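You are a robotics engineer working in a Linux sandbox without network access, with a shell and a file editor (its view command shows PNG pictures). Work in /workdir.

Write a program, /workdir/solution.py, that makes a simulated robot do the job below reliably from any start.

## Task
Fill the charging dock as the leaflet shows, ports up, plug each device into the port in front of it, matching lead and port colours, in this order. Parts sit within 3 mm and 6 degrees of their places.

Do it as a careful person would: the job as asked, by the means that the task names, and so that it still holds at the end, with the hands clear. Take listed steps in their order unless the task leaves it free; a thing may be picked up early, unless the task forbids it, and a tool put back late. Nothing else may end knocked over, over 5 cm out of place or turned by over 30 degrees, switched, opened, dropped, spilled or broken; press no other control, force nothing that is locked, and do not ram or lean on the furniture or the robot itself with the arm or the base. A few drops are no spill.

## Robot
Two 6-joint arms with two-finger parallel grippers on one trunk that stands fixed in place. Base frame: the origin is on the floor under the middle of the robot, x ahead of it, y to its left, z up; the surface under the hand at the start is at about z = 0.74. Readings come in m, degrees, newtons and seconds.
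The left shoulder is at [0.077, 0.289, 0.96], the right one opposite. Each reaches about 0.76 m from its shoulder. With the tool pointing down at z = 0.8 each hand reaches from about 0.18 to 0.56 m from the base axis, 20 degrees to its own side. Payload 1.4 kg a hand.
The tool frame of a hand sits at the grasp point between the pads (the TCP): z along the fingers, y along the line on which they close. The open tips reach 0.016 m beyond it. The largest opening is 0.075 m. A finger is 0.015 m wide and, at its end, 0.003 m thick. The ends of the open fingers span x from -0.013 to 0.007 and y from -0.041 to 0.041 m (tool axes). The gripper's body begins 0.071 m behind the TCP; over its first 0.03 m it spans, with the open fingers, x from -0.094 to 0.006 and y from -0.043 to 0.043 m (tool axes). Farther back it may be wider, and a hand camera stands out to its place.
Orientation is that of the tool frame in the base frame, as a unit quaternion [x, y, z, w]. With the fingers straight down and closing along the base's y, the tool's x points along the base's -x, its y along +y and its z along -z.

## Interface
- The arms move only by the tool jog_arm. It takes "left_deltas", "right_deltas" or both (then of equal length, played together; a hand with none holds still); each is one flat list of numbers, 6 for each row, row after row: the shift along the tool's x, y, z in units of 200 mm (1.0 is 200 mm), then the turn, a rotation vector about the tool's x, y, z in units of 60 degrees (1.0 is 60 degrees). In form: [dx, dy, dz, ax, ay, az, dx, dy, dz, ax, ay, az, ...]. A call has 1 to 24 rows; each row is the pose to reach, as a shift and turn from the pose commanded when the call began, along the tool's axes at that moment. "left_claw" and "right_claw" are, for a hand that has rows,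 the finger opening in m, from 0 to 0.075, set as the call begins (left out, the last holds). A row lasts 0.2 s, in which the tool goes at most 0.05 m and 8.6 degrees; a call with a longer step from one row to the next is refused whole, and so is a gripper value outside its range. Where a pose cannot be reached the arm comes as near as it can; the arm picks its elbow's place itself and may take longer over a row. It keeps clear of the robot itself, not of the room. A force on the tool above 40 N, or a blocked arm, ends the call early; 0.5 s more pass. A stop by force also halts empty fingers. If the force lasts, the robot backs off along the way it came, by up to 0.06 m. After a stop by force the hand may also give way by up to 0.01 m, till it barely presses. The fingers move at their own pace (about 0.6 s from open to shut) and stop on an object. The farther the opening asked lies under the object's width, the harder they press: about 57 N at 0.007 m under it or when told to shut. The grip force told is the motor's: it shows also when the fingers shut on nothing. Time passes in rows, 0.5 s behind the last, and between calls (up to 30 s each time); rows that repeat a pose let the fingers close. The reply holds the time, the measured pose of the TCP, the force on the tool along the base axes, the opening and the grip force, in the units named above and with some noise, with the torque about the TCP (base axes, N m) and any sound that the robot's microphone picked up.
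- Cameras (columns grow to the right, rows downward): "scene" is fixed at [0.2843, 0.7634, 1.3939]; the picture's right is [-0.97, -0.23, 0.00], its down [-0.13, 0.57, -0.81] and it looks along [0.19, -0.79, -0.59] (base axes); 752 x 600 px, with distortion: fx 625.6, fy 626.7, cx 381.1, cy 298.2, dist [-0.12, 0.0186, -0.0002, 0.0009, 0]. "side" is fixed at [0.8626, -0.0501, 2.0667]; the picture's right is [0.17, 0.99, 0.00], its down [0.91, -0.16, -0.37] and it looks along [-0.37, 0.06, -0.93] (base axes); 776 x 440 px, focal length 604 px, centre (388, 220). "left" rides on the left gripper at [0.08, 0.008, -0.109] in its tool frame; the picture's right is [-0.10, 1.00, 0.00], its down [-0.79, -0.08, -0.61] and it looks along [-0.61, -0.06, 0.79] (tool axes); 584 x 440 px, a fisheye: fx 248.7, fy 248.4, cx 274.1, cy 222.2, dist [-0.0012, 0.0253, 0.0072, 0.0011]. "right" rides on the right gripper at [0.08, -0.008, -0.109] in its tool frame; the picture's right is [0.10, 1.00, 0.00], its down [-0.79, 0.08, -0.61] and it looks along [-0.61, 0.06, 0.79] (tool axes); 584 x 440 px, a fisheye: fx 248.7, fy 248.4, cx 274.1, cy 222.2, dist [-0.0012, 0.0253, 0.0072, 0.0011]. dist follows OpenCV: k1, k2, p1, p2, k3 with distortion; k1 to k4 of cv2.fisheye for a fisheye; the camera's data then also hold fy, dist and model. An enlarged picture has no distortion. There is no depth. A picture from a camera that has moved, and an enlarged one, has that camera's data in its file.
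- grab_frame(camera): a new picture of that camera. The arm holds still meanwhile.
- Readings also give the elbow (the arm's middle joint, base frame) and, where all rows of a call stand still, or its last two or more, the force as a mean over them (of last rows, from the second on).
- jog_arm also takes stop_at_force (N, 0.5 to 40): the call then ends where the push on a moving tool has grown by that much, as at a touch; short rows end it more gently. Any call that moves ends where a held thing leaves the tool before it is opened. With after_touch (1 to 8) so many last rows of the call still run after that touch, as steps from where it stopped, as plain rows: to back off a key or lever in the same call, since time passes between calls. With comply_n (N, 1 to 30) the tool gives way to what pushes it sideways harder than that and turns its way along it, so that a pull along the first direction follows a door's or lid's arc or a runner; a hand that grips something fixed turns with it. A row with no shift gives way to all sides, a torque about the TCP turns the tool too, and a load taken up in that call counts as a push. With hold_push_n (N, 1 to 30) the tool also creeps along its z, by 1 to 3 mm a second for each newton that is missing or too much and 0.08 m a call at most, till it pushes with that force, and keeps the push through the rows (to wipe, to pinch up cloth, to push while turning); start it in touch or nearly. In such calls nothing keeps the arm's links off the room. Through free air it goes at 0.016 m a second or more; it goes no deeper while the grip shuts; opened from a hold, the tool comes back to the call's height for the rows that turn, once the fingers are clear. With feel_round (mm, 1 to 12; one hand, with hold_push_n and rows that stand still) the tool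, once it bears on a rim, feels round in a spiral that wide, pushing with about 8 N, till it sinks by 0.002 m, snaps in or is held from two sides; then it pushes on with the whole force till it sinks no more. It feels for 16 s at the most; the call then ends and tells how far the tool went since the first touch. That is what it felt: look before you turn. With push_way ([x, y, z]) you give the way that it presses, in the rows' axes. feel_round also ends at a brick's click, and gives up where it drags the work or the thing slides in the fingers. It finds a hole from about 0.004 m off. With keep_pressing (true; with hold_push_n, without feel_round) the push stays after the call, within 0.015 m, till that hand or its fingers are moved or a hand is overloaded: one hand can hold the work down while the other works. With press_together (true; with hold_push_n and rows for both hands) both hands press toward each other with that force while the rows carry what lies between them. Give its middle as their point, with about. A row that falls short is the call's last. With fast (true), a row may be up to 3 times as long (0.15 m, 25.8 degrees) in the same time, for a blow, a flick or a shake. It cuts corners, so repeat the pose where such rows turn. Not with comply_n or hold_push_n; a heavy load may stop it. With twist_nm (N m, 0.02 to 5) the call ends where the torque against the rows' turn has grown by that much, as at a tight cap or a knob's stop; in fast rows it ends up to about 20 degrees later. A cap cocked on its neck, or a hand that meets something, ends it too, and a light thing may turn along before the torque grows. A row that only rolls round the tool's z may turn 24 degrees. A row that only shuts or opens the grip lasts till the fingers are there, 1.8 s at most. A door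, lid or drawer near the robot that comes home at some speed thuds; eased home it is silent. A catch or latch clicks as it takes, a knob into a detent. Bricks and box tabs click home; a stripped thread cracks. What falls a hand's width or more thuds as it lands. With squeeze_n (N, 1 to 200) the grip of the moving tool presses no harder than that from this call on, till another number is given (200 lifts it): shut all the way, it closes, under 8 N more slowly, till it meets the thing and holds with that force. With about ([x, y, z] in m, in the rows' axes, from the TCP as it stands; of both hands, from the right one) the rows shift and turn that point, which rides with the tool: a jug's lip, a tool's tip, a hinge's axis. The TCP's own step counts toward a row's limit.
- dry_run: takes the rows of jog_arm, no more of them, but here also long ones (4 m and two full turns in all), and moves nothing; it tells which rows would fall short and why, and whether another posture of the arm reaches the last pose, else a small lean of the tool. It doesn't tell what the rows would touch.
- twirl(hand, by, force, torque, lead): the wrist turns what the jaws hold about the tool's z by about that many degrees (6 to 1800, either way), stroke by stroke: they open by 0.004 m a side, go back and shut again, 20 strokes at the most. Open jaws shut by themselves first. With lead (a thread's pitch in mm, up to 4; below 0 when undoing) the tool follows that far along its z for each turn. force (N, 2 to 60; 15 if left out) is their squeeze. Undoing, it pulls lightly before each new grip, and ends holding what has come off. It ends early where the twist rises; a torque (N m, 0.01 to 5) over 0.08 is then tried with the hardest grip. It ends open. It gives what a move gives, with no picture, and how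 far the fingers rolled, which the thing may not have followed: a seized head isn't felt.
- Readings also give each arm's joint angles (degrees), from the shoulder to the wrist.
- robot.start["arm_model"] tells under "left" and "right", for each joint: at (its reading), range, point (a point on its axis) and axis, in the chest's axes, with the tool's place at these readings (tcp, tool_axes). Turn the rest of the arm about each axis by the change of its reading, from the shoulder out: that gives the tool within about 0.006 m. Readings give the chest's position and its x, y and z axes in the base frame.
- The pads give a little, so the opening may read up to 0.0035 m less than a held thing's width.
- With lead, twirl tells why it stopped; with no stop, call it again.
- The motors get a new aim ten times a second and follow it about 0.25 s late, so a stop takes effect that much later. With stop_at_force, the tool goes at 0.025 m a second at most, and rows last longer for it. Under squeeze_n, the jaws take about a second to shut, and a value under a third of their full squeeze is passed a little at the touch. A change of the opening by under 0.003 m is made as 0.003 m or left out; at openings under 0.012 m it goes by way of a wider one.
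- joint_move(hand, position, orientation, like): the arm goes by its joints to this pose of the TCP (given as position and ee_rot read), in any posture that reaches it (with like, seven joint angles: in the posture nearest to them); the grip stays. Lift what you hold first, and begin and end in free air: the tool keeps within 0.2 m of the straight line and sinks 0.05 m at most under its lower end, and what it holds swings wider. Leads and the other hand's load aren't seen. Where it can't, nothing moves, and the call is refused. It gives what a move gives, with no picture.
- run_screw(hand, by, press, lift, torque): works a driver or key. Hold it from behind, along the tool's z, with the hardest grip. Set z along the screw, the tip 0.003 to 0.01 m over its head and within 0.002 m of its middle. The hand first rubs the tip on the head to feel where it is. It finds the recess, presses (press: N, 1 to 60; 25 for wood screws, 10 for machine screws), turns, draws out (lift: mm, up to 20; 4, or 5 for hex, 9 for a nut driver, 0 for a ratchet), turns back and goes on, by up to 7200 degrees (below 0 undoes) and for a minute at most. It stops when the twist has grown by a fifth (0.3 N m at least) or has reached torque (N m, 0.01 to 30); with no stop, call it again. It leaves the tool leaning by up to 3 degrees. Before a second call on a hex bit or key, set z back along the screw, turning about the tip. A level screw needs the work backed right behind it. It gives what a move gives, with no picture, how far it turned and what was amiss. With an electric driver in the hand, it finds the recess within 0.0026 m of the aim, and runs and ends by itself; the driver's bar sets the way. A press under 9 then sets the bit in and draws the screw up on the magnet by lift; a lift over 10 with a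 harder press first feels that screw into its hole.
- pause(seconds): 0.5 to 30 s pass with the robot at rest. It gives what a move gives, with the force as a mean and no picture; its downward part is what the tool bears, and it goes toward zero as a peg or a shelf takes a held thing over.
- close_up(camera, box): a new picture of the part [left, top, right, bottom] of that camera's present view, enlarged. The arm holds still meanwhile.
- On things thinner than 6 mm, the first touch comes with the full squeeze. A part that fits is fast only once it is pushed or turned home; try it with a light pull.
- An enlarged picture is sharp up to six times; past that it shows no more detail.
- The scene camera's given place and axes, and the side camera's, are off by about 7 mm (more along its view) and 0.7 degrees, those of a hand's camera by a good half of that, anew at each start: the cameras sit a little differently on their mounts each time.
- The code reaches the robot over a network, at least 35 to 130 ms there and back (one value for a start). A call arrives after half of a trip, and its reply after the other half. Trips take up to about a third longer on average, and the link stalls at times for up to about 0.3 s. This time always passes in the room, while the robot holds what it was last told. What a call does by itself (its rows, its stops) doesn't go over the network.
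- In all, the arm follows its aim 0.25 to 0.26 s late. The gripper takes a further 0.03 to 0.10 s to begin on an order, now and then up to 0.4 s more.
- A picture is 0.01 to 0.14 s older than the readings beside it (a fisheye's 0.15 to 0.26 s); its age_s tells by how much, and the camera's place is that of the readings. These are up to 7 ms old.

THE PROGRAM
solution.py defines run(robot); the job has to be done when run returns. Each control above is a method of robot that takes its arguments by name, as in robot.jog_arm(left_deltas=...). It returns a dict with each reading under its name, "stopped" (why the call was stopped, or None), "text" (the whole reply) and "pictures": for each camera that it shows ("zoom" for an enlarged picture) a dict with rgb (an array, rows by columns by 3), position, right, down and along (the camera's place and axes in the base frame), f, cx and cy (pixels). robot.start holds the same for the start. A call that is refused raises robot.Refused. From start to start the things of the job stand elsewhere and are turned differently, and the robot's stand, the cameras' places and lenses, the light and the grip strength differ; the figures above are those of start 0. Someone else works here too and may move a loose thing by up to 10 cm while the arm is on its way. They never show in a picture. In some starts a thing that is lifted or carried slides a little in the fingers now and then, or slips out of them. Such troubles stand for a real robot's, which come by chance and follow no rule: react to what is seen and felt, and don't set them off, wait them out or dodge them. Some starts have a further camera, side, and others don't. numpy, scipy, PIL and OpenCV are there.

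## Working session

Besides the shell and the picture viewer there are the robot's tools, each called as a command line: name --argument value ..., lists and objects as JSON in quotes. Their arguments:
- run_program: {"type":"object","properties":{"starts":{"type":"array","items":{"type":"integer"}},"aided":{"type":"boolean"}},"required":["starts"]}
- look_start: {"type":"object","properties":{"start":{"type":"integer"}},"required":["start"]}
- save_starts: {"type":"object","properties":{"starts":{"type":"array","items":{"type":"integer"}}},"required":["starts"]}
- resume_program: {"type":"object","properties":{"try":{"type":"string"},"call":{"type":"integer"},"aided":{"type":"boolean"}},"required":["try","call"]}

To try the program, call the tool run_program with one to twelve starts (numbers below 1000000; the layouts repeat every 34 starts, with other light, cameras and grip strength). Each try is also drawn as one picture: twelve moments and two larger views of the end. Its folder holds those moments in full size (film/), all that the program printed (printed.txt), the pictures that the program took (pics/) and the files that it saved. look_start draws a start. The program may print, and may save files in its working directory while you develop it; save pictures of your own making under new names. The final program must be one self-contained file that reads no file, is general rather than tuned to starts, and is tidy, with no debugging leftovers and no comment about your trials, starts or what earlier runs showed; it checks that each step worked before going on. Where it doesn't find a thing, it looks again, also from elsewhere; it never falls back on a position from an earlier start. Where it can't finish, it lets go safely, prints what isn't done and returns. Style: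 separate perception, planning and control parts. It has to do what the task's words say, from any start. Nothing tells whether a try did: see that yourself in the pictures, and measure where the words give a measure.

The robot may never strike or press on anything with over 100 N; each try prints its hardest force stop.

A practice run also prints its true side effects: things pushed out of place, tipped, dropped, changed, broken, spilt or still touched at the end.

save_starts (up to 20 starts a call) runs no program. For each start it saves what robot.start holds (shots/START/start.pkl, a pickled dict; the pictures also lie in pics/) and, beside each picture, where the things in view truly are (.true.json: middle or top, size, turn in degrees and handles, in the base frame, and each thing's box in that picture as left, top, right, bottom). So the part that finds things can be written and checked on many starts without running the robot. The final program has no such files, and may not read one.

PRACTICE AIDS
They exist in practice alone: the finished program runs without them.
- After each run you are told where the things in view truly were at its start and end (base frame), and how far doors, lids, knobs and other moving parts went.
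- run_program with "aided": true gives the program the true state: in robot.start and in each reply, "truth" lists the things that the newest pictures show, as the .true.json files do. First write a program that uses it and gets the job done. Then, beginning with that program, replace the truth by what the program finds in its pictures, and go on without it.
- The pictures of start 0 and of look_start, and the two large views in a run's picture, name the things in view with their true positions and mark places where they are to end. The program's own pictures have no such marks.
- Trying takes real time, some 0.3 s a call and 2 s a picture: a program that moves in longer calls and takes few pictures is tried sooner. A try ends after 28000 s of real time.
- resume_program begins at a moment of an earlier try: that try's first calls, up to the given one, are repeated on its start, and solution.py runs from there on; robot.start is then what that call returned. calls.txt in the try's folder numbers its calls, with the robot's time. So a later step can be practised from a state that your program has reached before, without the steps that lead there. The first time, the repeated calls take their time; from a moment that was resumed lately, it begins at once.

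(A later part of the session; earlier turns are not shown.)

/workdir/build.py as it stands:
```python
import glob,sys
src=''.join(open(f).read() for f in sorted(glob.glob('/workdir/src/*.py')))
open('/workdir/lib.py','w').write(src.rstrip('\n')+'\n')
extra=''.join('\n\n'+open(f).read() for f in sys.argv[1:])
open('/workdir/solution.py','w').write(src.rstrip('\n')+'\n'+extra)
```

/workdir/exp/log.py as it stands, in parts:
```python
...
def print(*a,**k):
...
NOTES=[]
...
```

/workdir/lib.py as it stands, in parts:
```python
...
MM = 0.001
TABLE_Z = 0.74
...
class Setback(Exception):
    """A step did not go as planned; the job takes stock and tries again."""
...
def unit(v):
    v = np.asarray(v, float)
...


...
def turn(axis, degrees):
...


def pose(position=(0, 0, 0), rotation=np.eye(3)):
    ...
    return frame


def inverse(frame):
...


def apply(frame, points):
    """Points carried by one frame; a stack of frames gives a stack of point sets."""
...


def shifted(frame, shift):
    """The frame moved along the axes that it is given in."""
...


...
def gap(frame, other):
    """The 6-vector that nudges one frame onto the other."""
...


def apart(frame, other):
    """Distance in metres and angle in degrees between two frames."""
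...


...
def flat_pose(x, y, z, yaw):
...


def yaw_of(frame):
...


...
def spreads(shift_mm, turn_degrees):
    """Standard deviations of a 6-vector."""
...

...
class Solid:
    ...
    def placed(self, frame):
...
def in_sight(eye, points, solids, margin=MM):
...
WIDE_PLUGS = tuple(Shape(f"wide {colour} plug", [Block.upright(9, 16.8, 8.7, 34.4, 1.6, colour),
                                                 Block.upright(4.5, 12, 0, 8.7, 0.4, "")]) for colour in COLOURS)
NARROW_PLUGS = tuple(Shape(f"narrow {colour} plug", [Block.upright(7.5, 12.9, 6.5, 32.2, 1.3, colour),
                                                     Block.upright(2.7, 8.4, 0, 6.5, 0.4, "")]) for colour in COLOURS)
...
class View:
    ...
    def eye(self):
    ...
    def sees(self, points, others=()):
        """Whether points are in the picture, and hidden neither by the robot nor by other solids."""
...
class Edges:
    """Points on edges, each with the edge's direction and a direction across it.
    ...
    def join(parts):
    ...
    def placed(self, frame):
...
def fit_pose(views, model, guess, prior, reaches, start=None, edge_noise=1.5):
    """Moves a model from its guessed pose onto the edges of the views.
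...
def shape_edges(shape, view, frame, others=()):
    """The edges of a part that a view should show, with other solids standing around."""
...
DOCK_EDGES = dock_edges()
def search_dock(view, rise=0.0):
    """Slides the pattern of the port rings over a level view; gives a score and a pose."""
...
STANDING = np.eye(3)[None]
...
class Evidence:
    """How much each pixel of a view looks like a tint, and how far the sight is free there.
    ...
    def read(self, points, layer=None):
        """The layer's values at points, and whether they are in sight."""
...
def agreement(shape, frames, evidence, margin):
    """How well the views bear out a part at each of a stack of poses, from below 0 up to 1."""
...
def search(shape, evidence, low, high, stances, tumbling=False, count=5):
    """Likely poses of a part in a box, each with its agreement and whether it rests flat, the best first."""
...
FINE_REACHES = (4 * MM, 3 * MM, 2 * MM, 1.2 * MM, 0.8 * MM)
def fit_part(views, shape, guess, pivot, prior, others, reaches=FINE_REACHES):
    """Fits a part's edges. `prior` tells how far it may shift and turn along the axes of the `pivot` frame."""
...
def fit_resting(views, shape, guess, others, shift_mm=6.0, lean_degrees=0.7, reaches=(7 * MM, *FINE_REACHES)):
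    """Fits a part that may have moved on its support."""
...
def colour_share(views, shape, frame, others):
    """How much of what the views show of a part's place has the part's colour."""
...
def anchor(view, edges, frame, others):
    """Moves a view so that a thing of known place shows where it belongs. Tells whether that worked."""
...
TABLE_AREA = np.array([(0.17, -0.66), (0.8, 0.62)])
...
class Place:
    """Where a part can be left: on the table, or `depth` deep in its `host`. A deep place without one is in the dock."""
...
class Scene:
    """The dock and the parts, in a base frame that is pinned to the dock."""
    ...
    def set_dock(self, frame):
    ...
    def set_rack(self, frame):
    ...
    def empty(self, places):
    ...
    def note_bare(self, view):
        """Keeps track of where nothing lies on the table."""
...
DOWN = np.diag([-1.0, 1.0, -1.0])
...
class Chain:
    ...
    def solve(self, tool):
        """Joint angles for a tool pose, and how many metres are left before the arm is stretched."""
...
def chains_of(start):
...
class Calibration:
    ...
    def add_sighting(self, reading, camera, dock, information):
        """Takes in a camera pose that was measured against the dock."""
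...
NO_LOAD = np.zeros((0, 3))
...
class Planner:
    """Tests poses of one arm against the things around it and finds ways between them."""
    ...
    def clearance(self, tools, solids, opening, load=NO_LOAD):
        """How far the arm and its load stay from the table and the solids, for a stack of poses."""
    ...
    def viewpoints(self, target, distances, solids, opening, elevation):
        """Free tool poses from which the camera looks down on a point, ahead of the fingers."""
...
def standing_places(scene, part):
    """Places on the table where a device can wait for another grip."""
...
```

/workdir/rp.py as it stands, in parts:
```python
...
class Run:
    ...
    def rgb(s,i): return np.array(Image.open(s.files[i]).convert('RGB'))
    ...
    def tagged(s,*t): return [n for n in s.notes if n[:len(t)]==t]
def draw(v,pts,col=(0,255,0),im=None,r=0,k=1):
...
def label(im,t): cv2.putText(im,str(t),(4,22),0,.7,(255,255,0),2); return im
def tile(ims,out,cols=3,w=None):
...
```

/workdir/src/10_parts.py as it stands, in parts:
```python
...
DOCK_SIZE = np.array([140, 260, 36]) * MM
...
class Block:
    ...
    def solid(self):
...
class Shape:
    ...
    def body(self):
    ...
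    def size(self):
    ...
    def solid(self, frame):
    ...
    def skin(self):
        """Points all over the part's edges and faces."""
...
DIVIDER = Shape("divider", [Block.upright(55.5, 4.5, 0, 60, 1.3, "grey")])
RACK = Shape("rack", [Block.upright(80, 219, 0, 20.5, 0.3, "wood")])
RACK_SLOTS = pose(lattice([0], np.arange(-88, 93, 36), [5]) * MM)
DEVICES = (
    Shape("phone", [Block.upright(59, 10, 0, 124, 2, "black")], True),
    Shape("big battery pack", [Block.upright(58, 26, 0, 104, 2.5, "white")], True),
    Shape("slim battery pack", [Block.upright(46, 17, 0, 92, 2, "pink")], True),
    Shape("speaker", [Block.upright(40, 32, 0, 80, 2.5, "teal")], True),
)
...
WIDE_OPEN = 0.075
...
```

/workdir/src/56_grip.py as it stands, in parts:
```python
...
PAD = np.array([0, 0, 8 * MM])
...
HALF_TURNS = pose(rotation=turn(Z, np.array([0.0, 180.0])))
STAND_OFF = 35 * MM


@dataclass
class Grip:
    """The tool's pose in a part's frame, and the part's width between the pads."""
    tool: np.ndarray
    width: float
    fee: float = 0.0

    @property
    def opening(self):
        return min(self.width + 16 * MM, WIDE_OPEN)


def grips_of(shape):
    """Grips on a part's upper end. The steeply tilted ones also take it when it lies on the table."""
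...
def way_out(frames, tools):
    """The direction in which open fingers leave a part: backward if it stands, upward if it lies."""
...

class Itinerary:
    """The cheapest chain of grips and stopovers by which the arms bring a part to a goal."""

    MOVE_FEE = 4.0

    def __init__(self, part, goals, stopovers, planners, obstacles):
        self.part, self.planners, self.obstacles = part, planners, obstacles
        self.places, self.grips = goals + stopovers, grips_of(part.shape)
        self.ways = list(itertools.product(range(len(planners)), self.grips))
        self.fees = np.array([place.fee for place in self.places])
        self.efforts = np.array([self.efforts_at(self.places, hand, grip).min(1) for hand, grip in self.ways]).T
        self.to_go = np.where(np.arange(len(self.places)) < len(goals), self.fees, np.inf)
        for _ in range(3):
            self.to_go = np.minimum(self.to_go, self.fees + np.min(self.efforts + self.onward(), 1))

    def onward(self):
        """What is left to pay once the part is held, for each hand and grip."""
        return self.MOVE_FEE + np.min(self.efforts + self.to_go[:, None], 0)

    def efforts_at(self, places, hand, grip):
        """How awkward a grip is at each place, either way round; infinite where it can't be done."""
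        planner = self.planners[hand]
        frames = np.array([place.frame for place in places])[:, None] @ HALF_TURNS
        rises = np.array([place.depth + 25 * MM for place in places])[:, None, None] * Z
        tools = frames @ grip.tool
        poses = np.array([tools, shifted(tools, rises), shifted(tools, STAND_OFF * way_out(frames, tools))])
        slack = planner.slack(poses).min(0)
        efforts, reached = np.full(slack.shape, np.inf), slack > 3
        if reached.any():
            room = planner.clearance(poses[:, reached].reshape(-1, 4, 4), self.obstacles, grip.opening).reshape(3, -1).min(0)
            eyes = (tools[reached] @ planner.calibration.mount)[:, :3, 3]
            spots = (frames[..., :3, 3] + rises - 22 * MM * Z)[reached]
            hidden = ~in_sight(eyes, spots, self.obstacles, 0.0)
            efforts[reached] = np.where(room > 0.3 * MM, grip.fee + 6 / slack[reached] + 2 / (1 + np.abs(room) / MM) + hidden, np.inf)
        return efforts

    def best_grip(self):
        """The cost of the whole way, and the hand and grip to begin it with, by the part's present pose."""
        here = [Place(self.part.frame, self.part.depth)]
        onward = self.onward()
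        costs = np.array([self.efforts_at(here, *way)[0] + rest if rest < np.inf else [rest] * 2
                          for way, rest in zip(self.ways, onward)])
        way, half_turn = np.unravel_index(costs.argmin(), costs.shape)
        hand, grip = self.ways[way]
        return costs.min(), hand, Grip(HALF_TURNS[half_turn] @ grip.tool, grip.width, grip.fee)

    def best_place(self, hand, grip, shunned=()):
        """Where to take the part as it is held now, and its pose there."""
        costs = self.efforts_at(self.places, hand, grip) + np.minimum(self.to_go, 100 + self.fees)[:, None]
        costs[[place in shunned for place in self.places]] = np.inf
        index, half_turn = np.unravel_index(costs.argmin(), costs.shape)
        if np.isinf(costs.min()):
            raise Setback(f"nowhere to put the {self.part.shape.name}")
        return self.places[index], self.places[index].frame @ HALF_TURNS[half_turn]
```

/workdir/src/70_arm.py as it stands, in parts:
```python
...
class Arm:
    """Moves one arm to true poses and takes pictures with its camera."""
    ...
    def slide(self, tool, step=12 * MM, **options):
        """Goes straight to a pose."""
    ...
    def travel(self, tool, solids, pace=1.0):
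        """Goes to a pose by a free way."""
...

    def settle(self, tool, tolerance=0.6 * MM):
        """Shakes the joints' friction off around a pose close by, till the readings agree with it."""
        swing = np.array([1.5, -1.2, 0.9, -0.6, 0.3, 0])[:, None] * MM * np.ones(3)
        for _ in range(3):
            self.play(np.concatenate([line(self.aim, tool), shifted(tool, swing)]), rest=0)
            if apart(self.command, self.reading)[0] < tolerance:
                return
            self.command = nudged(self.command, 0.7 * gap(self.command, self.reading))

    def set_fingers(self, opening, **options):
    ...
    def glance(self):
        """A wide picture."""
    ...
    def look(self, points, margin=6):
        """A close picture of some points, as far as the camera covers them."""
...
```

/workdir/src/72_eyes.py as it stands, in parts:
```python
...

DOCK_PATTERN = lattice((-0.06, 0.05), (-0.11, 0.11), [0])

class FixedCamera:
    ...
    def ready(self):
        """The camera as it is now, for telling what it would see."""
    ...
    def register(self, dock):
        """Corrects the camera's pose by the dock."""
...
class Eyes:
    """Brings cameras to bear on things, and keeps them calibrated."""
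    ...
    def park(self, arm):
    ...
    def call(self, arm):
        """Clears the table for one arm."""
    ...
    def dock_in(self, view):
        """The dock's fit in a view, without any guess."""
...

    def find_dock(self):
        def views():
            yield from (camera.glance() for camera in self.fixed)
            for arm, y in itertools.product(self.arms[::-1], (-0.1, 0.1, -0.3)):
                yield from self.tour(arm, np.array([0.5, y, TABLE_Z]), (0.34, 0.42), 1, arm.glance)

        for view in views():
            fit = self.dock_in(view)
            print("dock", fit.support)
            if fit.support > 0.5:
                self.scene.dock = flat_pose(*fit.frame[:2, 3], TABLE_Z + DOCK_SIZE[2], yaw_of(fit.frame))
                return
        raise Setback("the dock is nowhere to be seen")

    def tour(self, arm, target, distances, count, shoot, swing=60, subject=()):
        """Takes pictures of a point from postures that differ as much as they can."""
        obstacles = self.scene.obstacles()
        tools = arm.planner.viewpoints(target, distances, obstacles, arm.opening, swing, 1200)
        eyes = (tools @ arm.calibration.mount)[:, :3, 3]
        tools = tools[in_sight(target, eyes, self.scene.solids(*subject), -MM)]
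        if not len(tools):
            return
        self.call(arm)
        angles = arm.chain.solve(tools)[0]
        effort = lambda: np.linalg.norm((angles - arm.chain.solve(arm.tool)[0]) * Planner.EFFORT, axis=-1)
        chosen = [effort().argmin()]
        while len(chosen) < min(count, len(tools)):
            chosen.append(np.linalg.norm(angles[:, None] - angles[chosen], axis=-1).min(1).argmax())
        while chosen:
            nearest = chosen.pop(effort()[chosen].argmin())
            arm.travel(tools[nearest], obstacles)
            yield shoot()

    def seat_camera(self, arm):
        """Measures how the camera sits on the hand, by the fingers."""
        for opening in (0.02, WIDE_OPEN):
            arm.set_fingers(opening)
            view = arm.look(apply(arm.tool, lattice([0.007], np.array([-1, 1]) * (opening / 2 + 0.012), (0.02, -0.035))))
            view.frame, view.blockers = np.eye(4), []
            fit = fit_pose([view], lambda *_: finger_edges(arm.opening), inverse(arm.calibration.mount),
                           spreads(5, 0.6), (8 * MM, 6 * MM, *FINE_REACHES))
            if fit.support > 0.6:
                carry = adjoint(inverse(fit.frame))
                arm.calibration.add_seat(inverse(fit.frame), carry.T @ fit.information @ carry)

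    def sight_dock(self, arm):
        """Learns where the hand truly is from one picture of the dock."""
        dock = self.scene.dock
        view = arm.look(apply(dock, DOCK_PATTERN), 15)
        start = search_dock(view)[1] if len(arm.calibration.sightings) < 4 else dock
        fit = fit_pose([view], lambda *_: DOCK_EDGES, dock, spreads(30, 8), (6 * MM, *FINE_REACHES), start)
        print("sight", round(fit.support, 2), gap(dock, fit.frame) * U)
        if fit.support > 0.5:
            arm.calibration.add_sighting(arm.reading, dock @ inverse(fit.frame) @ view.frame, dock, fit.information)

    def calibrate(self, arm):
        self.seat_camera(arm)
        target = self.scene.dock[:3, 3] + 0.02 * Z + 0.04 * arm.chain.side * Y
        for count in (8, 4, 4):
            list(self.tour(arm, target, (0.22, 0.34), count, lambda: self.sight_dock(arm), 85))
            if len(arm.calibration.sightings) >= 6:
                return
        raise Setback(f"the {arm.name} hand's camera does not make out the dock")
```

```bash
cd /workdir && python3 - <<'EOF'
p='/workdir/src/56_grip.py'; s=open(p).read()
old=s[s.index('class Itinerary'):]
new='''class Itinerary:
    """The cheapest chain of grips and stopovers by which the arms bring a part to a goal."""

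    MOVE_FEE = 4.0

    def __init__(self, part, goals, stopovers, planners, obstacles):
        self.part, self.planners, self.obstacles = part, planners, obstacles
        self.places = goals + stopovers
        self.ways = list(itertools.product(range(len(planners)), grips_of(part.shape)))
        self.fees = np.array([place.fee for place in self.places])
        self.efforts = np.array([self.efforts_at(self.places, hand, grip, RELEASE_PLAY).min(1) for hand, grip in self.ways]).T
        self.to_go = np.where(np.arange(len(self.places)) < len(goals), self.fees, np.inf)
        for _ in range(3):
            self.to_go = np.minimum(self.to_go, self.fees + np.min(self.efforts + self.onward(), 1))

    def onward(self):
        """What is left to pay once the part is held, for each hand and grip."""
        return self.MOVE_FEE + np.min(self.efforts + self.to_go[:, None], 0)

    def efforts_at(self, places, hand, grip, play):
        """How awkward a grip is at each place, either way round; infinite where it can't be done."""
        planner = self.planners[hand]
        frames = np.array([place.frame for place in places])[:, None] @ HALF_TURNS
        rises = np.array([place.depth + 25 * MM for place in places])[:, None, None] * Z
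        tools = frames @ grip.tool
        poses = np.array([tools, shifted(tools, rises), shifted(tools, STAND_OFF * way_out(frames, tools))])
        slack = planner.slack(poses).min(0)
        efforts, reached = np.full(slack.shape, np.inf), slack > 3
        if reached.any():
            room = planner.clearance(poses[:, reached].reshape(-1, 4, 4), self.obstacles, grip.opening(play))
            room = np.maximum(room.reshape(3, -1).min(0), 0) / MM
            eyes = (tools[reached] @ planner.calibration.mount)[:, :3, 3]
            hidden = ~in_sight(eyes, (frames[..., :3, 3] + rises - 22 * MM * Z)[reached], self.obstacles, 0.0)
            efforts[reached] = np.where(room > 0.3, grip.fee + 8 / slack[reached] + 2 / (1 + room) + hidden, np.inf)
        return efforts

    def best_grip(self):
        """The cost of the whole way from where the part is, and the hand, grip and play to begin it with."""
        here, best = [Place(self.part.frame, self.part.depth)], (np.inf, None, None, None)
        for ((hand, grip), onward), play in itertools.product(zip(self.ways, self.onward()), GRIP_PLAYS):
            if onward < best[0]:
                costs = onward + self.efforts_at(here, hand, grip, play)[0] + 12 * MM / play
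                if costs.min() < best[0]:
                    best = costs.min(), hand, Grip(HALF_TURNS[costs.argmin()] @ grip.tool, grip.width), play
        return best

    def best_place(self, hand, grip, shunned=()):
        """The cost of the rest of the way with the part held in some grip, the next place, and its pose there."""
        costs = self.efforts_at(self.places, hand, grip, RELEASE_PLAY) + np.minimum(self.to_go, 100 + self.fees)[:, None]
        costs[[place in shunned for place in self.places]] = np.inf
        index, half_turn = np.unravel_index(costs.argmin(), costs.shape)
        return costs.min(), self.places[index], self.places[index].frame @ HALF_TURNS[half_turn]
'''
s=s.replace(old,new)
s=s.replace('''    @property
    def opening(self):
        return min(self.width + 16 * MM, WIDE_OPEN)
''','''    def opening(self, play):
        return min(self.width + play, WIDE_OPEN)
''').replace("STAND_OFF = 35 * MM\n","STAND_OFF = 35 * MM\nGRIP_PLAYS, RELEASE_PLAY = (16 * MM, 7 * MM), 7 * MM\n")
open(p,'w').write(s)
p='/workdir/src/72_eyes.py'; s=open(p).read()
old=s[s.index('    def find_dock(self):'):s.index('    def seat_camera')]
new='''    def find_dock(self):
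        def views():
            yield from (camera.glance() for camera in self.fixed)
            for arm, y in itertools.product(self.arms[::-1], (-0.1, 0.1, -0.3)):
                yield from (arm.glance() for _ in self.tour(arm, np.array([0.48, y, TABLE_Z]), (0.3, 0.42), 50, 1))

        for view in views():
            fit = self.dock_in(view)
            if fit.support > 0.5:
                self.scene.set_dock(flat_pose(*fit.frame[:2, 3], TABLE_Z + DOCK_SIZE[2], yaw_of(fit.frame)))
                return
        raise Setback("the dock is nowhere to be seen")

    def tour(self, arm, target, distances, elevation, count, subject=()):
        """Brings a hand's camera to look at a point, time after time, from sides that differ as much as they can."""
        obstacles = self.scene.obstacles()
        tools = arm.planner.viewpoints(target, distances, obstacles, arm.opening, elevation)
        eyes = (tools @ arm.calibration.mount)[:, :3, 3]
        clear = in_sight(target, eyes, self.scene.solids(*subject), -MM)
        if not clear.any():
            return
        self.call(arm)
        tools, sights = tools[clear], unit(eyes[clear] - target)
        angles = arm.chain.solve(tools)[0] * Planner.EFFORT
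        effort = lambda: np.linalg.norm(angles - arm.chain.solve(arm.tool)[0] * Planner.EFFORT, axis=-1)
        traits = np.c_[sights, angles / 120]
        chosen = [np.argmin(effort() / 400 - sights[:, 2])]
        while len(chosen) < min(count, len(tools)):
            chosen.append(np.linalg.norm(traits[:, None] - traits[chosen], axis=-1).min(1).argmax())
        while chosen:
            arm.travel(tools[chosen.pop(0)], obstacles)
            yield
            chosen.sort(key=effort().__getitem__)

'''
s=s.replace(old,new)
old=s[s.index('    def sight_dock'):]
new='''    def sight_dock(self, arm):
        """Learns where the hand truly is from one picture of the dock."""
        dock = self.scene.dock
        view = arm.look(apply(dock, DOCK_PATTERN), 15)
        starts = (search_dock(view, rise * MM)[1] for rise in (0, 10, -10, 20, -20))
        for start in itertools.chain([dock], starts):
            fit = fit_pose([view], lambda *_: DOCK_EDGES, dock, spreads(30, 8), (6 * MM, *FINE_REACHES), start)
            if fit.support > 0.62:
                print("sight", round(fit.support, 2), gap(dock, fit.frame) * U)
                arm.calibration.add_sighting(arm.reading, dock @ inverse(fit.frame) @ view.frame, dock, fit.information)
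                return
        print("sight failed")

    def calibrate(self, arm):
        self.seat_camera(arm)
        target = self.scene.dock[:3, 3] + 0.02 * Z + 0.04 * arm.chain.side * Y
        for count in (8, 4, 4):
            for _ in self.tour(arm, target, (0.22, 0.34), 30, count):
                self.sight_dock(arm)
            if len(arm.calibration.sightings) >= 6:
                return
        raise Setback(f"the {arm.name} hand's camera does not make out the dock")

    def overview(self):
        """Wide pictures of the whole table from above."""
        views = []
        for arm in sorted(self.arms, key=lambda arm: abs(arm.tool[1, 3])):
            for x, y in ((0.36, 0.0), (0.52, 0.1), (0.52, 0.35), (0.33, 0.35)):
                target = np.array([x, y * arm.chain.side, TABLE_Z + 0.04])
                views += [arm.glance() for _ in self.tour(arm, target, (0.28, 0.42), 48, 1, self.scene.parts)]
        self.park(arm)
        return views + [camera.glance() for camera in self.fixed]

    def evidence(self, views, part):
        others = [other for other in self.scene.parts if other is not part and other.frame is not None]
        tint = part.shape.body.tint
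        alike = [other.solid for other in others if KINDRED.get(other.shape.body.tint, other.shape.body.tint) == KINDRED.get(tint, tint)]
        veils = ("grey", "black") if part is self.scene.rack else ()
        return [Evidence(view, tint, self.scene.solids(part), alike, veils) for view in views]

    def find_rack(self, views):
        """Finds the rack, the end of it that holds the phone, and what stands in its slots."""
        scene = self.scene
        contents = [scene.devices[0], *scene.dividers]
        found = search(RACK, self.evidence(views, scene.rack), (*TABLE_AREA[0], TABLE_Z + 6 * MM),
                       (*TABLE_AREA[1], TABLE_Z + RACK.size[2]), STANDING)
        if not found or found[0][0] < 0.15:
            return
        frames = found[0][1] @ HALF_TURNS
        frame = frames[agreement(DEVICES[0], frames @ RACK_SLOTS[0], self.evidence(views, contents[0]), 4 * MM).argmax()]
        members = [(RACK, np.eye(4))] + [(part.shape, slot) for part, slot in zip(contents, RACK_SLOTS)]

        def model(view, frame):
            solids = [shape.solid(frame @ seat) for shape, seat in members]
            return Edges.join([shape_edges(shape, view, frame @ seat, solids[:k] + solids[k + 1:] + scene.solids()).placed(seat)
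                               for k, (shape, seat) in enumerate(members)])

        fit = fit_pose(views, model, frame, spreads([8, 8, 0.1], [0.01, 0.01, 3]), (9 * MM, 6 * MM, 4 * MM, 3 * MM))
        print("rack", round(found[0][0], 2), round(fit.support, 2), fit.frame[:3, 3] * 1000, yaw_of(fit.frame))
        scene.set_rack(fit.frame)
        for part, place in zip(contents, scene.rack_slots):
            part.frame, part.place = place.frame, place

    def survey(self):
        scene = self.scene
        views = self.overview()
        if scene.rack.frame is None:
            self.find_rack(views)
        for part in scene.devices[::-1]:
            if part.frame is None:
                found = search(part.shape, self.evidence(views, part), (*TABLE_AREA[0], TABLE_Z + 6 * MM),
                               (*TABLE_AREA[1], TABLE_Z + part.shape.size[2]), STANDING)
                print(part.shape.name, [round(f[0], 2) for f in found], found[0][1][:3, 3] * 1000, yaw_of(found[0][1]))
                if found and found[0][0] > 0.2:
                    part.frame = found[0][1]
        for view in views[::-1]:
            scene.note_bare(view)

    def measure(self, arm, part, shift_mm=6.0):
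        """Takes a close look at a part that isn't held and updates its pose; it is a setback if it isn't there."""
        others = self.scene.solids(part)
        view = arm.look(apply(part.frame, part.shape.skin()), 12)
        fit = fit_resting([view], part.shape, part.frame, others, shift_mm)
        share = colour_share([view], part.shape, fit.frame, others)
        print("  measure", part.shape.name, round(fit.support, 2), fit.count, round(share, 2), gap(part.frame, fit.frame) * U)
        NOTES.append(("fit", view.call, part.shape.name, fit.frame))
        if fit.support < 0.4 or share < 0.4:
            part.frame = part.place = None
            raise Setback(f"the {part.shape.name} is not where it was")
        part.frame = fit.frame

    def gauge(self, hold, place=None):
        """Measures how a part sits in the hand. Near a place, gives the error of the hand's pose against its host."""
        arm, shape = hold.arm, hold.part.shape
        guess = arm.tool @ inverse(hold.grip.tool)
        points = apply(guess, shape.skin())
        views, error = [arm.look(points, 22)], np.eye(4)
        others = self.scene.solids()
        if place is not None and place.depth:
            host = self.scene.dock if place.host is None else place.host.frame
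            around = [*self.scene.solids(place.host), shape.solid(guess)]
            edges = lambda view: DOCK_EDGES if place.host is None else shape_edges(place.host.shape, view, host)
            seen_from = views[0].frame
            anchor(views[0], edges(views[0]), host, around)
            error = views[0].frame @ inverse(seen_from)
            views[0].blockers = [solid.placed(error) for solid in views[0].blockers]
            low = points[shape.skin()[:, 2] < 0.5 * shape.size[2]]
            for camera in self.fixed:
                if camera.ready().sees(low, others).mean() > 0.5:
                    view = camera.look(points, 20)
                    if anchor(view, edges(view), host, around):
                        views.append(view)
        tool = error @ arm.tool
        fit = fit_part(views, shape, error @ guess, tool @ pose(PAD), spreads([2.5, 0.4, 2.5], [0.8, 4, 0.8]), others)
        share = colour_share(views[:1], shape, fit.frame, others)
        print("  gauge", shape.name, len(views), round(fit.support, 2), fit.count, round(share, 2), gap(error @ guess, fit.frame) * U)
        for view in views: NOTES.append(("fit", view.call, shape.name, fit.frame))
        if fit.support < 0.35 or share < 0.35:
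            raise Setback(f"the {shape.name} is not in the hand as it should be")
        hold.grip = Grip(inverse(fit.frame) @ tool, hold.grip.width)
        arm.load = apply(inverse(hold.grip.tool), shape.skin())
        return error
'''
s=s.replace(old,new).replace('DOCK_PATTERN = lattice','KINDRED = {"grey": "white"}\nDOCK_PATTERN = lattice')
open(p,'w').write(s)
EOF
cat > src/80_hands.py <<'EOF'


# ======================================================================
# Control: picking up and putting in
# ======================================================================

@dataclass
class Hold:
    arm: Arm
    part: Part
    grip: Grip


class Hands:
    """Moves one part at a time, and checks each step by sight and by the arm's readings."""

    def __init__(self, scene, eyes):
        self.scene, self.eyes, self.hold = scene, eyes, None
        self.random = np.random.default_rng(0)

    def pick(self, arm, part, grip, play):
        self.eyes.call(arm)
        above = lambda height: shifted(part.frame @ grip.tool, height * way_out(part.frame, part.frame @ grip.tool))
        arm.travel(above(STAND_OFF), self.scene.obstacles())
        arm.set_fingers(grip.opening(play))
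        planned = part.frame
        self.eyes.measure(arm, part)
        if apart(planned, part.frame)[0] > 8 * MM or apart(planned, part.frame)[1] > 8:
            raise Setback(f"the {part.shape.name} needs another grip")
        arm.settle(above(24 * MM))
        self.eyes.measure(arm, part, 3.0)
        arm.slide(above(0), 4 * MM)
        arm.settle(above(0), swing=0.6 * MM)
        arm.set_fingers(0.0)
        print("  gripped", arm.opening * 1000, grip.width * 1000, arm.force)
        if abs(arm.opening - grip.width + 1.5 * MM) > 3 * MM:
            self.release(arm, grip.opening(play), part.frame)
            raise Setback(f"the fingers missed the {part.shape.name}")
        self.hold = Hold(arm, part, Grip(inverse(part.frame) @ arm.tool, grip.width))
        rise, part.frame, part.place = part.depth + 25 * MM, None, None
        arm.slide(shifted(arm.aim, rise * Z), 5 * MM)
        self.eyes.gauge(self.hold)

    def release(self, arm, opening, frame):
        """Opens the fingers and backs them off a part."""
        arm.set_fingers(opening)
        arm.load, self.hold = NO_LOAD, None
        arm.slide(shifted(arm.aim, STAND_OFF * way_out(frame, arm.aim)), 7 * MM)

    def align(self, place, frame, height, tolerance):
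        """Holds the part a little above the mouth of its place. Gives the tool pose at which it would be home."""
        hold, arm = self.hold, self.hold.arm
        lift = (place.depth + height) * Z
        for _ in range(5):
            home = inverse(self.eyes.gauge(hold, place)) @ frame @ hold.grip.tool
            miss = gap(shifted(home, lift) @ inverse(hold.grip.tool), arm.tool @ inverse(hold.grip.tool))
            print("  align", miss * U)
            arm.settle(shifted(home, lift), tolerance)
            if np.all(np.abs(miss) < spreads([1.5, 1.5, 2], 1.0)):
                break
        return home

    def sink(self, home, start, end):
        """Lowers the held part between two heights above home, circling a little. Gives the height that it got to."""
        arm = self.hold.arm
        heights = np.linspace(start, end, max(4, int((start - end) / (1.2 * MM))))
        circling = turn(Z, 100.0 * np.arange(len(heights))) @ X * 0.5 * MM
        circling[-1] = 0
        arm.play(shifted(home, heights[:, None] * Z + circling))
        print("  sink", start * 1000, end * 1000, (arm.tool - home)[:3, 3] * 1000, arm.force)
        return (arm.tool - home)[2, 3]

    def put(self, place, frame):
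        hold, arm = self.hold, self.hold.arm
        obstacles = self.scene.obstacles(hold.part)
        heights = place.depth + np.array([20, 35, 50, 65]) * MM
        above = shifted(frame @ hold.grip.tool, heights[:, None] * Z)
        room = arm.planner.clearance(above, obstacles, arm.opening, arm.load)
        room = np.where(arm.planner.slack(above) > 2, np.minimum(room, Planner.MARGIN), -1)
        arm.travel(above[room.argmax()], obstacles, pace=0.7)
        arm.slide(shifted(frame @ hold.grip.tool, (place.depth + 10 * MM) * Z))
        for attempt in range(6):
            home = self.align(place, frame, 4 * MM, 0.4 * MM)
            home = shifted(home, min(attempt, 3) * 0.3 * MM * self.random.normal(size=3) * (1, 1, 0))
            if not place.depth or self.sink(home, place.depth + 3 * MM, place.depth - 7 * MM) < place.depth - 3.5 * MM:
                if self.sink(home, (arm.aim - home)[2, 3], -3 * MM) < 2.5 * MM:
                    break
            arm.slide(shifted(home, (place.depth + 4 * MM) * Z), 4 * MM)
        else:
            raise Setback(f"the {hold.part.shape.name} does not go in")
        arm.slide(shifted(arm.aim, 0.7 * (arm.tool - arm.aim)[2, 3] * Z))
        hold.part.frame, hold.part.place = frame, place
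        self.release(arm, hold.grip.opening(RELEASE_PLAY), frame)
        self.eyes.measure(arm, hold.part, 2.0)
EOF
cat > src/90_job.py <<'EOF'


# ======================================================================
# The job
# ======================================================================

class Job:
    def __init__(self, robot):
        self.arms = [Arm(robot, name, chain) for name, chain in chains_of(robot.start).items()]
        self.scene = Scene()
        self.eyes = Eyes(robot, self.arms, self.scene)
        self.hands = Hands(self.scene, self.eyes)

    def prepare(self):
        for arm in self.arms:
            self.eyes.park(arm)
        self.eyes.find_dock()
        for camera in self.eyes.fixed:
            camera.register(self.scene.dock)
        for arm in self.arms:
            self.eyes.calibrate(arm)
        self.eyes.survey()

    def itineraries(self, part, goals):
        """Ways to the goals: first the direct ones, then with stopovers."""
        scene, planners = self.scene, [arm.planner for arm in self.arms]
        yield Itinerary(part, goals, [], planners, scene.solids(part))
        if part.shape is DIVIDER:
            stopovers = [place for place in scene.empty(scene.slots + scene.rack_slots[1:]) if place not in goals]
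        else:
            stopovers = standing_places(scene, part)
        yield Itinerary(part, goals, stopovers, planners, scene.solids(part))

    def cheapest(self, part, goals, choose, good_enough):
        for itinerary in self.itineraries(part, goals):
            choice = choose(itinerary)
            if choice[0] < good_enough:
                break
        if np.isinf(choice[0]):
            raise Setback(f"no way for the {part.shape.name}")
        return choice

    def deliver(self, part, goals):
        for _ in range(6):
            try:
                if self.hands.hold is None:
                    cost, hand, grip, play = self.cheapest(part, goals, Itinerary.best_grip, 11)
                    print("PICK", part.shape.name, round(cost, 1), self.arms[hand].name, Rotation.from_matrix((part.frame @ grip.tool)[:3, :3] @ DOWN).as_euler("ZYX", True), play)
                    self.hands.pick(self.arms[hand], part, grip, play)
                hold = self.hands.hold
                cost, place, frame = self.cheapest(part, goals, lambda it: it.best_place(self.arms.index(hold.arm), hold.grip), 6)
                print("PUT", round(cost, 1), place in goals, frame[:3, 3] * 1000)
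                self.hands.put(place, frame)
                if place in goals:
                    return
            except Setback as setback:
                print("SETBACK", setback)
                if part.frame is None and self.hands.hold is None:
                    raise
        raise Setback("gave up")

    def do(self):
        scene = self.scene
        self.prepare()
        for slot, divider in zip(scene.slots[::-1], scene.dividers[::-1]):
            self.deliver(divider, [slot])
        for pocket, device in zip(scene.pockets[::-1], scene.devices[::-1]):
            self.deliver(device, [pocket])
        for arm in self.arms:
            self.eyes.park(arm)


def run(robot):
    Job(robot).do()
EOF
python3 - <<'EOF'
p='/workdir/src/70_arm.py'; s=open(p).read()
s=s.replace("def settle(self, tool, tolerance=0.6 * MM):","def settle(self, tool, tolerance=0.6 * MM, swing=1.5 * MM):")
s=s.replace("swing = np.array([1.5, -1.2, 0.9, -0.6, 0.3, 0])[:, None] * MM * np.ones(3)","shakes = np.array([1, -0.8, 0.6, -0.4, 0.2, 0])[:, None] * swing * np.ones(3)").replace("shifted(tool, swing)]","shifted(tool, shakes)]")
open(p,'w').write(s)
EOF
python3 build.py exp/log.py && python3 -c "import solution" && sed -n '/def settle/,/def set_fingers/p' src/70_arm.py
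```

```text
    def settle(self, tool, tolerance=0.6 * MM, swing=1.5 * MM):
        """Shakes the joints' friction off around a pose close by, till the readings agree with it."""
        shakes = np.array([1, -0.8, 0.6, -0.4, 0.2, 0])[:, None] * swing * np.ones(3)
        for _ in range(3):
            self.play(np.concatenate([line(self.aim, tool), shifted(tool, shakes)]), rest=0)
            if apart(self.command, self.reading)[0] < tolerance:
                return
            self.command = nudged(self.command, 0.7 * gap(self.command, self.reading))

    def set_fingers(self, opening, **options):
```

run_program --starts '[1,12,26]'

```text
start 1: the program ran to its end; ended at 701 s after 568 calls; force stops 0; side effects: cd divider1 is still touched; picture: runs/010_start1/film.png
truly, at the start (base frame, m): dock divider middle [0.443, 0.4, 0.775], turned -94.0 degrees; dock divider middle [0.44, 0.364, 0.775], turned -94.0 degrees; dock divider middle [0.438, 0.328, 0.775], turned -94.0 degrees; dock divider middle [0.436, 0.292, 0.775], turned -94.0 degrees; dock divider middle [0.433, 0.256, 0.775], turned -94.0 degrees; small phone middle [0.431, 0.22, 0.807], turned -94.0 degrees; big battery pack middle [0.583, 0.325, 0.792], turned 57.0 degrees; slim battery pack middle [0.564, -0.087, 0.786], turned 11.0 degrees; pocket speaker middle [0.407, 0.153, 0.78], turned -155.0 degrees; short red lead middle [0.326, -0.214, 0.742]; wide red plug middle [0.353, -0.116, 0.744], turned -26.0 degrees; narrow red plug middle [0.386, -0.134, 0.744], turned -26.0 degrees; short white lead middle [0.621, -0.258, 0.742]; wide white plug middle [0.66, -0.164, 0.744], turned -33.0 degrees; narrow white plug middle [0.691, -0.186, 0.744], turned -34.0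 degrees; short blue lead middle [0.542, -0.244, 0.746]
truly, at the end (base frame, m): dock divider middle [0.52, -0.112, 0.805], turned -89.0 degrees; dock divider middle [0.44, 0.364, 0.775], turned -93.0 degrees; dock divider middle [0.438, 0.327, 0.775], turned -94.0 degrees; dock divider middle [0.436, 0.291, 0.775], turned -94.0 degrees; dock divider middle [0.434, 0.255, 0.775], turned -94.0 degrees; small phone middle [0.431, 0.22, 0.807], turned -94.0 degrees; big battery pack middle [0.583, 0.325, 0.792], turned 57.0 degrees; slim battery pack middle [0.564, -0.087, 0.786], turned 11.0 degrees; pocket speaker middle [0.407, 0.153, 0.78], turned -155.0 degrees; short red lead middle [0.326, -0.214, 0.742]; wide red plug middle [0.353, -0.116, 0.744], turned -26.0 degrees; narrow red plug middle [0.386, -0.134, 0.744], turned -26.0 degrees; short white lead middle [0.621, -0.258, 0.742]; wide white plug middle [0.66, -0.164, 0.744], turned -33.0 degrees; narrow white plug middle [0.691, -0.186, 0.744], turned -34.0 degrees; short blue lead middle [0.542, -0.244, 0.746]
    ~~~~~~~~~~~~~^^
  File "solution.py", line 1815, in do
    self.deliver(divider, [slot])
    ~~~~~~~~~~~~^^^^^^^^^^^^^^^^^
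  File "solution.py", line 1809, in deliver
    raise Setback("gave up")
<run_path>.Setback: gave up
[568] real 932 cpu 32

start 12: the program ran to its end; ended at 606 s after 496 calls; force stops 0; side effects: cd divider1 is still touched; picture: runs/010_start12/film.png
truly, at the start (base frame, m): dock divider middle [0.446, 0.276, 0.775], turned -63.0 degrees; dock divider middle [0.462, 0.244, 0.775], turned -63.0 degrees; dock divider middle [0.479, 0.213, 0.775], turned -63.0 degrees; dock divider middle [0.495, 0.181, 0.775], turned -63.0 degrees; dock divider middle [0.512, 0.149, 0.775], turned -63.0 degrees; small phone middle [0.529, 0.117, 0.807], turned -63.0 degrees; big battery pack middle [0.395, -0.125, 0.792], turned 173.0 degrees; slim battery pack middle [0.426, -0.006, 0.786], turned -95.0 degrees; pocket speaker middle [0.654, 0.097, 0.78], turned -177.0 degrees; short red lead middle [0.304, -0.351, 0.742]; wide red plug middle [0.33, -0.253, 0.744], turned -25.0 degrees; narrow red plug middle [0.363, -0.27, 0.744], turned -25.0 degrees; short white lead middle [0.665, -0.399, 0.742]; wide white plug middle [0.712, -0.309, 0.744], turned -39.0 degrees; narrow white plug middle [0.741, -0.334, 0.744], turned -39.0 degrees; short blue lead middle [0.611, -0.324, 0.743]
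truly, at the end (base frame, m): dock divider middle [0.57, -0.047, 0.807], turned -89.0 degrees; dock divider middle [0.463, 0.244, 0.775], turned -64.0 degrees; dock divider middle [0.479, 0.212, 0.775], turned -64.0 degrees; dock divider middle [0.495, 0.179, 0.775], turned -64.0 degrees; dock divider middle [0.51, 0.147, 0.775], turned -64.0 degrees; small phone middle [0.526, 0.114, 0.807], turned -64.0 degrees; big battery pack middle [0.395, -0.125, 0.792], turned 173.0 degrees; slim battery pack middle [0.426, -0.006, 0.786], turned -95.0 degrees; pocket speaker middle [0.654, 0.097, 0.78], turned -177.0 degrees; short red lead middle [0.304, -0.351, 0.742]; wide red plug middle [0.33, -0.253, 0.744], turned -25.0 degrees; narrow red plug middle [0.363, -0.27, 0.744], turned -25.0 degrees; short white lead middle [0.665, -0.399, 0.742]; wide white plug middle [0.712, -0.309, 0.744], turned -39.0 degrees; narrow white plug middle [0.741, -0.334, 0.744], turned -39.0 degrees; short blue lead middle [0.611, -0.324, 0.743]
    ~~~~~~~~~~~~~^^
  File "solution.py", line 1815, in do
    self.deliver(divider, [slot])
    ~~~~~~~~~~~~^^^^^^^^^^^^^^^^^
  File "solution.py", line 1809, in deliver
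    raise Setback("gave up")
<run_path>.Setback: gave up
[496] real 758 cpu 29

start 26: the program ran to its end; ended at 708 s after 503 calls; force stops 0; side effects: cd divider1 is still touched; picture: runs/010_start26/film.png
truly, at the start (base frame, m): dock divider middle [0.407, 0.253, 0.775], turned -74.0 degrees; dock divider middle [0.417, 0.218, 0.775], turned -74.0 degrees; dock divider middle [0.427, 0.183, 0.775], turned -74.0 degrees; dock divider middle [0.437, 0.149, 0.775], turned -74.0 degrees; dock divider middle [0.447, 0.114, 0.775], turned -74.0 degrees; small phone middle [0.457, 0.08, 0.807], turned -74.0 degrees; big battery pack middle [0.267, -0.113, 0.792], turned 31.0 degrees; slim battery pack middle [0.586, 0.238, 0.786], turned -93.0 degrees; pocket speaker middle [0.62, 0.312, 0.78], turned -100.0 degrees; short red lead middle [0.378, -0.388, 0.742]; wide red plug middle [0.35, -0.29, 0.744], turned 5.0 degrees; narrow red plug middle [0.388, -0.288, 0.744], turned 5.0 degrees; short white lead middle [0.7, -0.455, 0.742]; wide white plug middle [0.638, -0.374, 0.744], turned 27.0 degrees; narrow white plug middle [0.673, -0.359, 0.744], turned 26.0 degrees; short blue lead middle [0.554, -0.344, 0.742]
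truly, at the end (base frame, m): dock divider middle [0.508, -0.038, 0.806], turned -90.0 degrees; dock divider middle [0.417, 0.218, 0.775], turned -74.0 degrees; dock divider middle [0.427, 0.183, 0.775], turned -74.0 degrees; dock divider middle [0.437, 0.149, 0.775], turned -74.0 degrees; dock divider middle [0.447, 0.114, 0.775], turned -74.0 degrees; small phone middle [0.457, 0.08, 0.807], turned -74.0 degrees; big battery pack middle [0.267, -0.113, 0.792], turned 31.0 degrees; slim battery pack middle [0.586, 0.238, 0.786], turned -93.0 degrees; pocket speaker middle [0.62, 0.312, 0.78], turned -100.0 degrees; short red lead middle [0.378, -0.388, 0.742]; wide red plug middle [0.35, -0.29, 0.744], turned 5.0 degrees; narrow red plug middle [0.388, -0.288, 0.744], turned 5.0 degrees; short white lead middle [0.7, -0.455, 0.742]; wide white plug middle [0.638, -0.374, 0.744], turned 27.0 degrees; narrow white plug middle [0.673, -0.359, 0.744], turned 26.0 degrees; short blue lead middle [0.554, -0.344, 0.742]
    ~~~~~~~~~~~~~^^
  File "solution.py", line 1815, in do
    self.deliver(divider, [slot])
    ~~~~~~~~~~~~^^^^^^^^^^^^^^^^^
  File "solution.py", line 1809, in deliver
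    raise Setback("gave up")
<run_path>.Setback: gave up
[503] real 895 cpu 30
```

```bash
cd /workdir && grep -v sight runs/010_start12/out.txt | head -70 | cut -c1-130
```

```text
[4] register scene 0.9922279792746114 [ -1.21   3.1  -11.53   0.19   0.07  -0.13]
[5] register side 1.0 [-10.72  -3.42  12.    -0.23  -0.16   0.26]
[68] rack 0.82 0.62 [495.82 183.34 739.94] 27.26144357233166
[68] speaker [0.76] [661.3   86.34 740.  ] 94.40167026071289
[68] slim battery pack [0.67, -0.04] [433.12 -16.09 740.  ] -2.928505502109324
[68] big battery pack [0.48, 0.23, 0.16, 0.14, 0.14] [ 402.88 -137.17  740.  ] 84.76628636445054
[68] PICK divider 11.5 left [ 27.26 -40.    -0.  ] 0.016
[71]   measure divider 0.55 57 0.94 [-11.81   0.87  -1.18  -0.06   0.12  -2.72]
[71] SETBACK the divider needs another grip
[71] PICK divider 11.5 left [ 24.59 -39.88  -0.08] 0.016
[74]   measure divider 0.96 102 0.6 [ 1.87  0.69  0.52  0.11 -0.05  2.85]
[78]   measure divider 0.52 54 0.71 [-0.46 -0.6  -0.21 -0.13 -0.05 -3.87]
[83]   gripped 4.1000000000000005 4.500000000000001 [ 0.5 -1.5  0.7]
[85]   gauge divider 1 0.86 91 1.0 [ 2.17  0.01  0.01  0.15 -1.47 -3.8 ]
[85] PUT 6.1 False [560.64 -55.23 754.  ]
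[90]   gauge divider 1 0.75 75 1.0 [1.55 2.01 1.77 0.73 3.63 3.81]
[90]   align [-0.28  1.44  8.72  1.01  3.96  3.6 ]
[96]   gauge divider 1 0.94 94 1.0 [-2.21 -0.29  0.93 -0.28  0.81  0.23]
[96]   align [-3.16 -0.67  1.34 -0.41  0.78 -0.02]
[102]   gauge divider 1 0.95 95 1.0 [-0.82  0.26  0.42 -0.07  0.28 -0.08]
[102]   align [-0.82  0.86 -0.13  0.02  0.34 -0.06]
[106]   sink 24.999999999999996 15.0 [ 1.13  1.26 22.93] [-8.1  5.  10.4]
[110]   gauge divider 1 0.95 95 1.0 [-0.92  0.22  0.4   0.   -0.11  0.03]
[110]   align [ 0.95  1.43  0.55  0.25 -0.62  0.31]
[114]   sink 24.999999999999996 15.0 [ 0.82  1.11 23.45] [-1.9 -1.2 10.1]
[118]   gauge divider 1 0.96 96 1.0 [-1.27  0.08  0.81 -0.08  0.32  0.03]
[118]   align [-0.57  1.16  0.5   0.35 -0.07 -0.18]
[122]   sink 24.999999999999996 15.0 [-0.59  0.98 23.54] [-5.4 -0.2 11.6]
[126]   gauge divider 1 0.95 95 1.0 [-1.11  0.04  0.56 -0.07 -0.08 -0.12]
[126]   align [ 0.48  1.34  1.06  0.09 -0.29  0.02]
[130]   sink 24.999999999999996 15.0 [ 1.44  1.42 23.74] [-8.4  6.4 13.4]
[134]   gauge divider 1 0.93 92 1.0 [-0.93  0.1   0.3  -0.04  0.08 -0.13]
[134]   align [ 0.17  0.08  0.84  0.1  -0.51 -0.04]
[138]   sink 24.999999999999996 15.0 [ 2.28  1.15 23.81] [-8.5  5.5 13.8]
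[142]   gauge divider 1 0.95 94 1.0 [-0.76  0.01  0.27 -0.11 -0.01 -0.09]
[142]   align [-0.54 -1.04  1.11 -0.35 -0.48 -0.01]
[146]   sink 24.999999999999996 15.0 [ 1.87  1.82 23.92] [-5.   1.  17.5]
[147] SETBACK the divider does not go in
[147] PUT 5.6 False [560.64 -55.23 754.  ]
[153]   gauge divider 1 0.94 93 1.0 [-0.67 -0.21  0.41 -0.2   0.03  0.07]
[153]   align [-2.22 -2.94  7.49 -1.2   0.6  -0.24]
[159]   gauge divider 1 0.95 94 1.0 [-0.34 -0.02  0.01 -0.12 -0.05  0.01]
[159]   align [ 0.02 -2.04  4.17 -0.51 -0.13 -0.28]
[165]   gauge divider 1 0.95 94 1.0 [-0.61 -0.1   0.2  -0.09  0.19  0.02]
[165]   align [ 1.42 -1.56  2.9  -0.32 -0.24 -0.08]
[171]   gauge divider 1 0.9 94 1.0 [-1.19 -0.22 -0.07 -0.1   0.79 -0.07]
[171]   align [ 2.1  -1.62  2.48 -0.63 -0.2   0.21]
[177]   gauge divider 1 0.94 95 1.0 [-0.29  0.13 -0.31 -0.03  0.38 -0.05]
[177]   align [ 3.29 -1.71  1.56 -0.3  -0.62  0.33]
[181]   sink 24.999999999999996 15.0 [ 4.54 -0.89 24.46] [-2.5 -0.4 19.1]
[185]   gauge divider 1 0.88 99 1.0 [-2.27 -0.05 -0.73 -0.11  3.23 -0.03]
[185]   align [ 3.39 -0.97 -0.38 -0.89  1.91  0.13]
[191]   gauge divider 1 0.87 96 1.0 [-1.65 -0.39  0.2  -0.23  0.67 -0.07]
[191]   align [ 0.16 -1.53  0.58 -0.65  0.12  0.27]
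[197]   gauge divider 1 0.87 97 1.0 [-0.04  0.06 -0.07 -0.03 -0.05  0.07]
[197]   align [ 0.26  0.55  0.71  0.06 -0.32 -0.29]
[201]   sink 24.999999999999996 15.0 [ 0.78  0.55 23.52] [-3.8  0.5 20. ]
[205]   gauge divider 1 0.92 95 1.0 [-1.96  0.14 -0.08  0.11  2.13 -0.08]
[205]   align [-0.26  0.77 -0.35  0.36  1.51  0.27]
[211]   gauge divider 1 0.93 96 1.0 [-0.54 -0.14  0.17 -0.22  0.19 -0.15]
[211]   align [-1.41  0.36  0.09 -0.23  0.4  -0.04]
[215]   sink 24.999999999999996 15.0 [ 1.13  0.39 23.17] [-3.4  1.5 18.5]
[219]   gauge divider 1 0.93 96 1.0 [-3.27  0.07 -0.56  0.07  3.56 -0.22]
[219]   align [-0.93  0.68 -1.44  0.07  2.91 -0.16]
[225]   gauge divider 1 0.94 96 0.98 [-0.2   0.09 -0.41 -0.18  0.24 -0.09]
[225]   align [-0.82  0.4  -0.92 -0.24  0.55 -0.1 ]
[229]   sink 24.999999999999996 15.0 [ 1.62  0.95 23.36] [-1.7  0.  17.5]
[233]   gauge divider 1 0.93 96 0.98 [-2.73 -0.22 -0.07 -0.15  2.39 -0.22]
[233]   align [-1.68  0.39 -0.95 -0.11  2.04  0.17]
[239]   gauge divider 1 0.94 97 0.98 [ 0.26  0.12 -0.44 -0.09 -0.11 -0.01]
```

```bash
cd /workdir && cat > fits.py <<'EOF'
import sys
from rp import *
from lib import *
SH={s.name:s for s in (DIVIDER,RACK,*DEVICES,*WIDE_PLUGS,*NARROW_PLUGS)}
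def show(r,calls,cols=3,w=520,out='pics/a.png',crop=False):
    ims=[]
    for c in calls:
        v=r.view(c); im=v.rgb.copy(); P=None
        for n in r.notes:
            if n[0]=='fit' and n[1]==c:
                P=apply(n[3],shape_edges(SH[n[2]],v,n[3]).points); draw(v,P,im=im)
        for n in r.tagged('dock'): draw(v,apply(n[1],DOCK_EDGES.points),(255,0,255),im=im)
        ims.append(label(im,c))
    tile(ims,out,cols,w)
if __name__=='__main__':
    r=Run(sys.argv[1]); show(r,[int(x) for x in sys.argv[4:]],int(sys.argv[2]),int(sys.argv[3]))
EOF
python3 fits.py 010_start12 3 520 71 74 78 85 102 134
```

```text
(no output)
```

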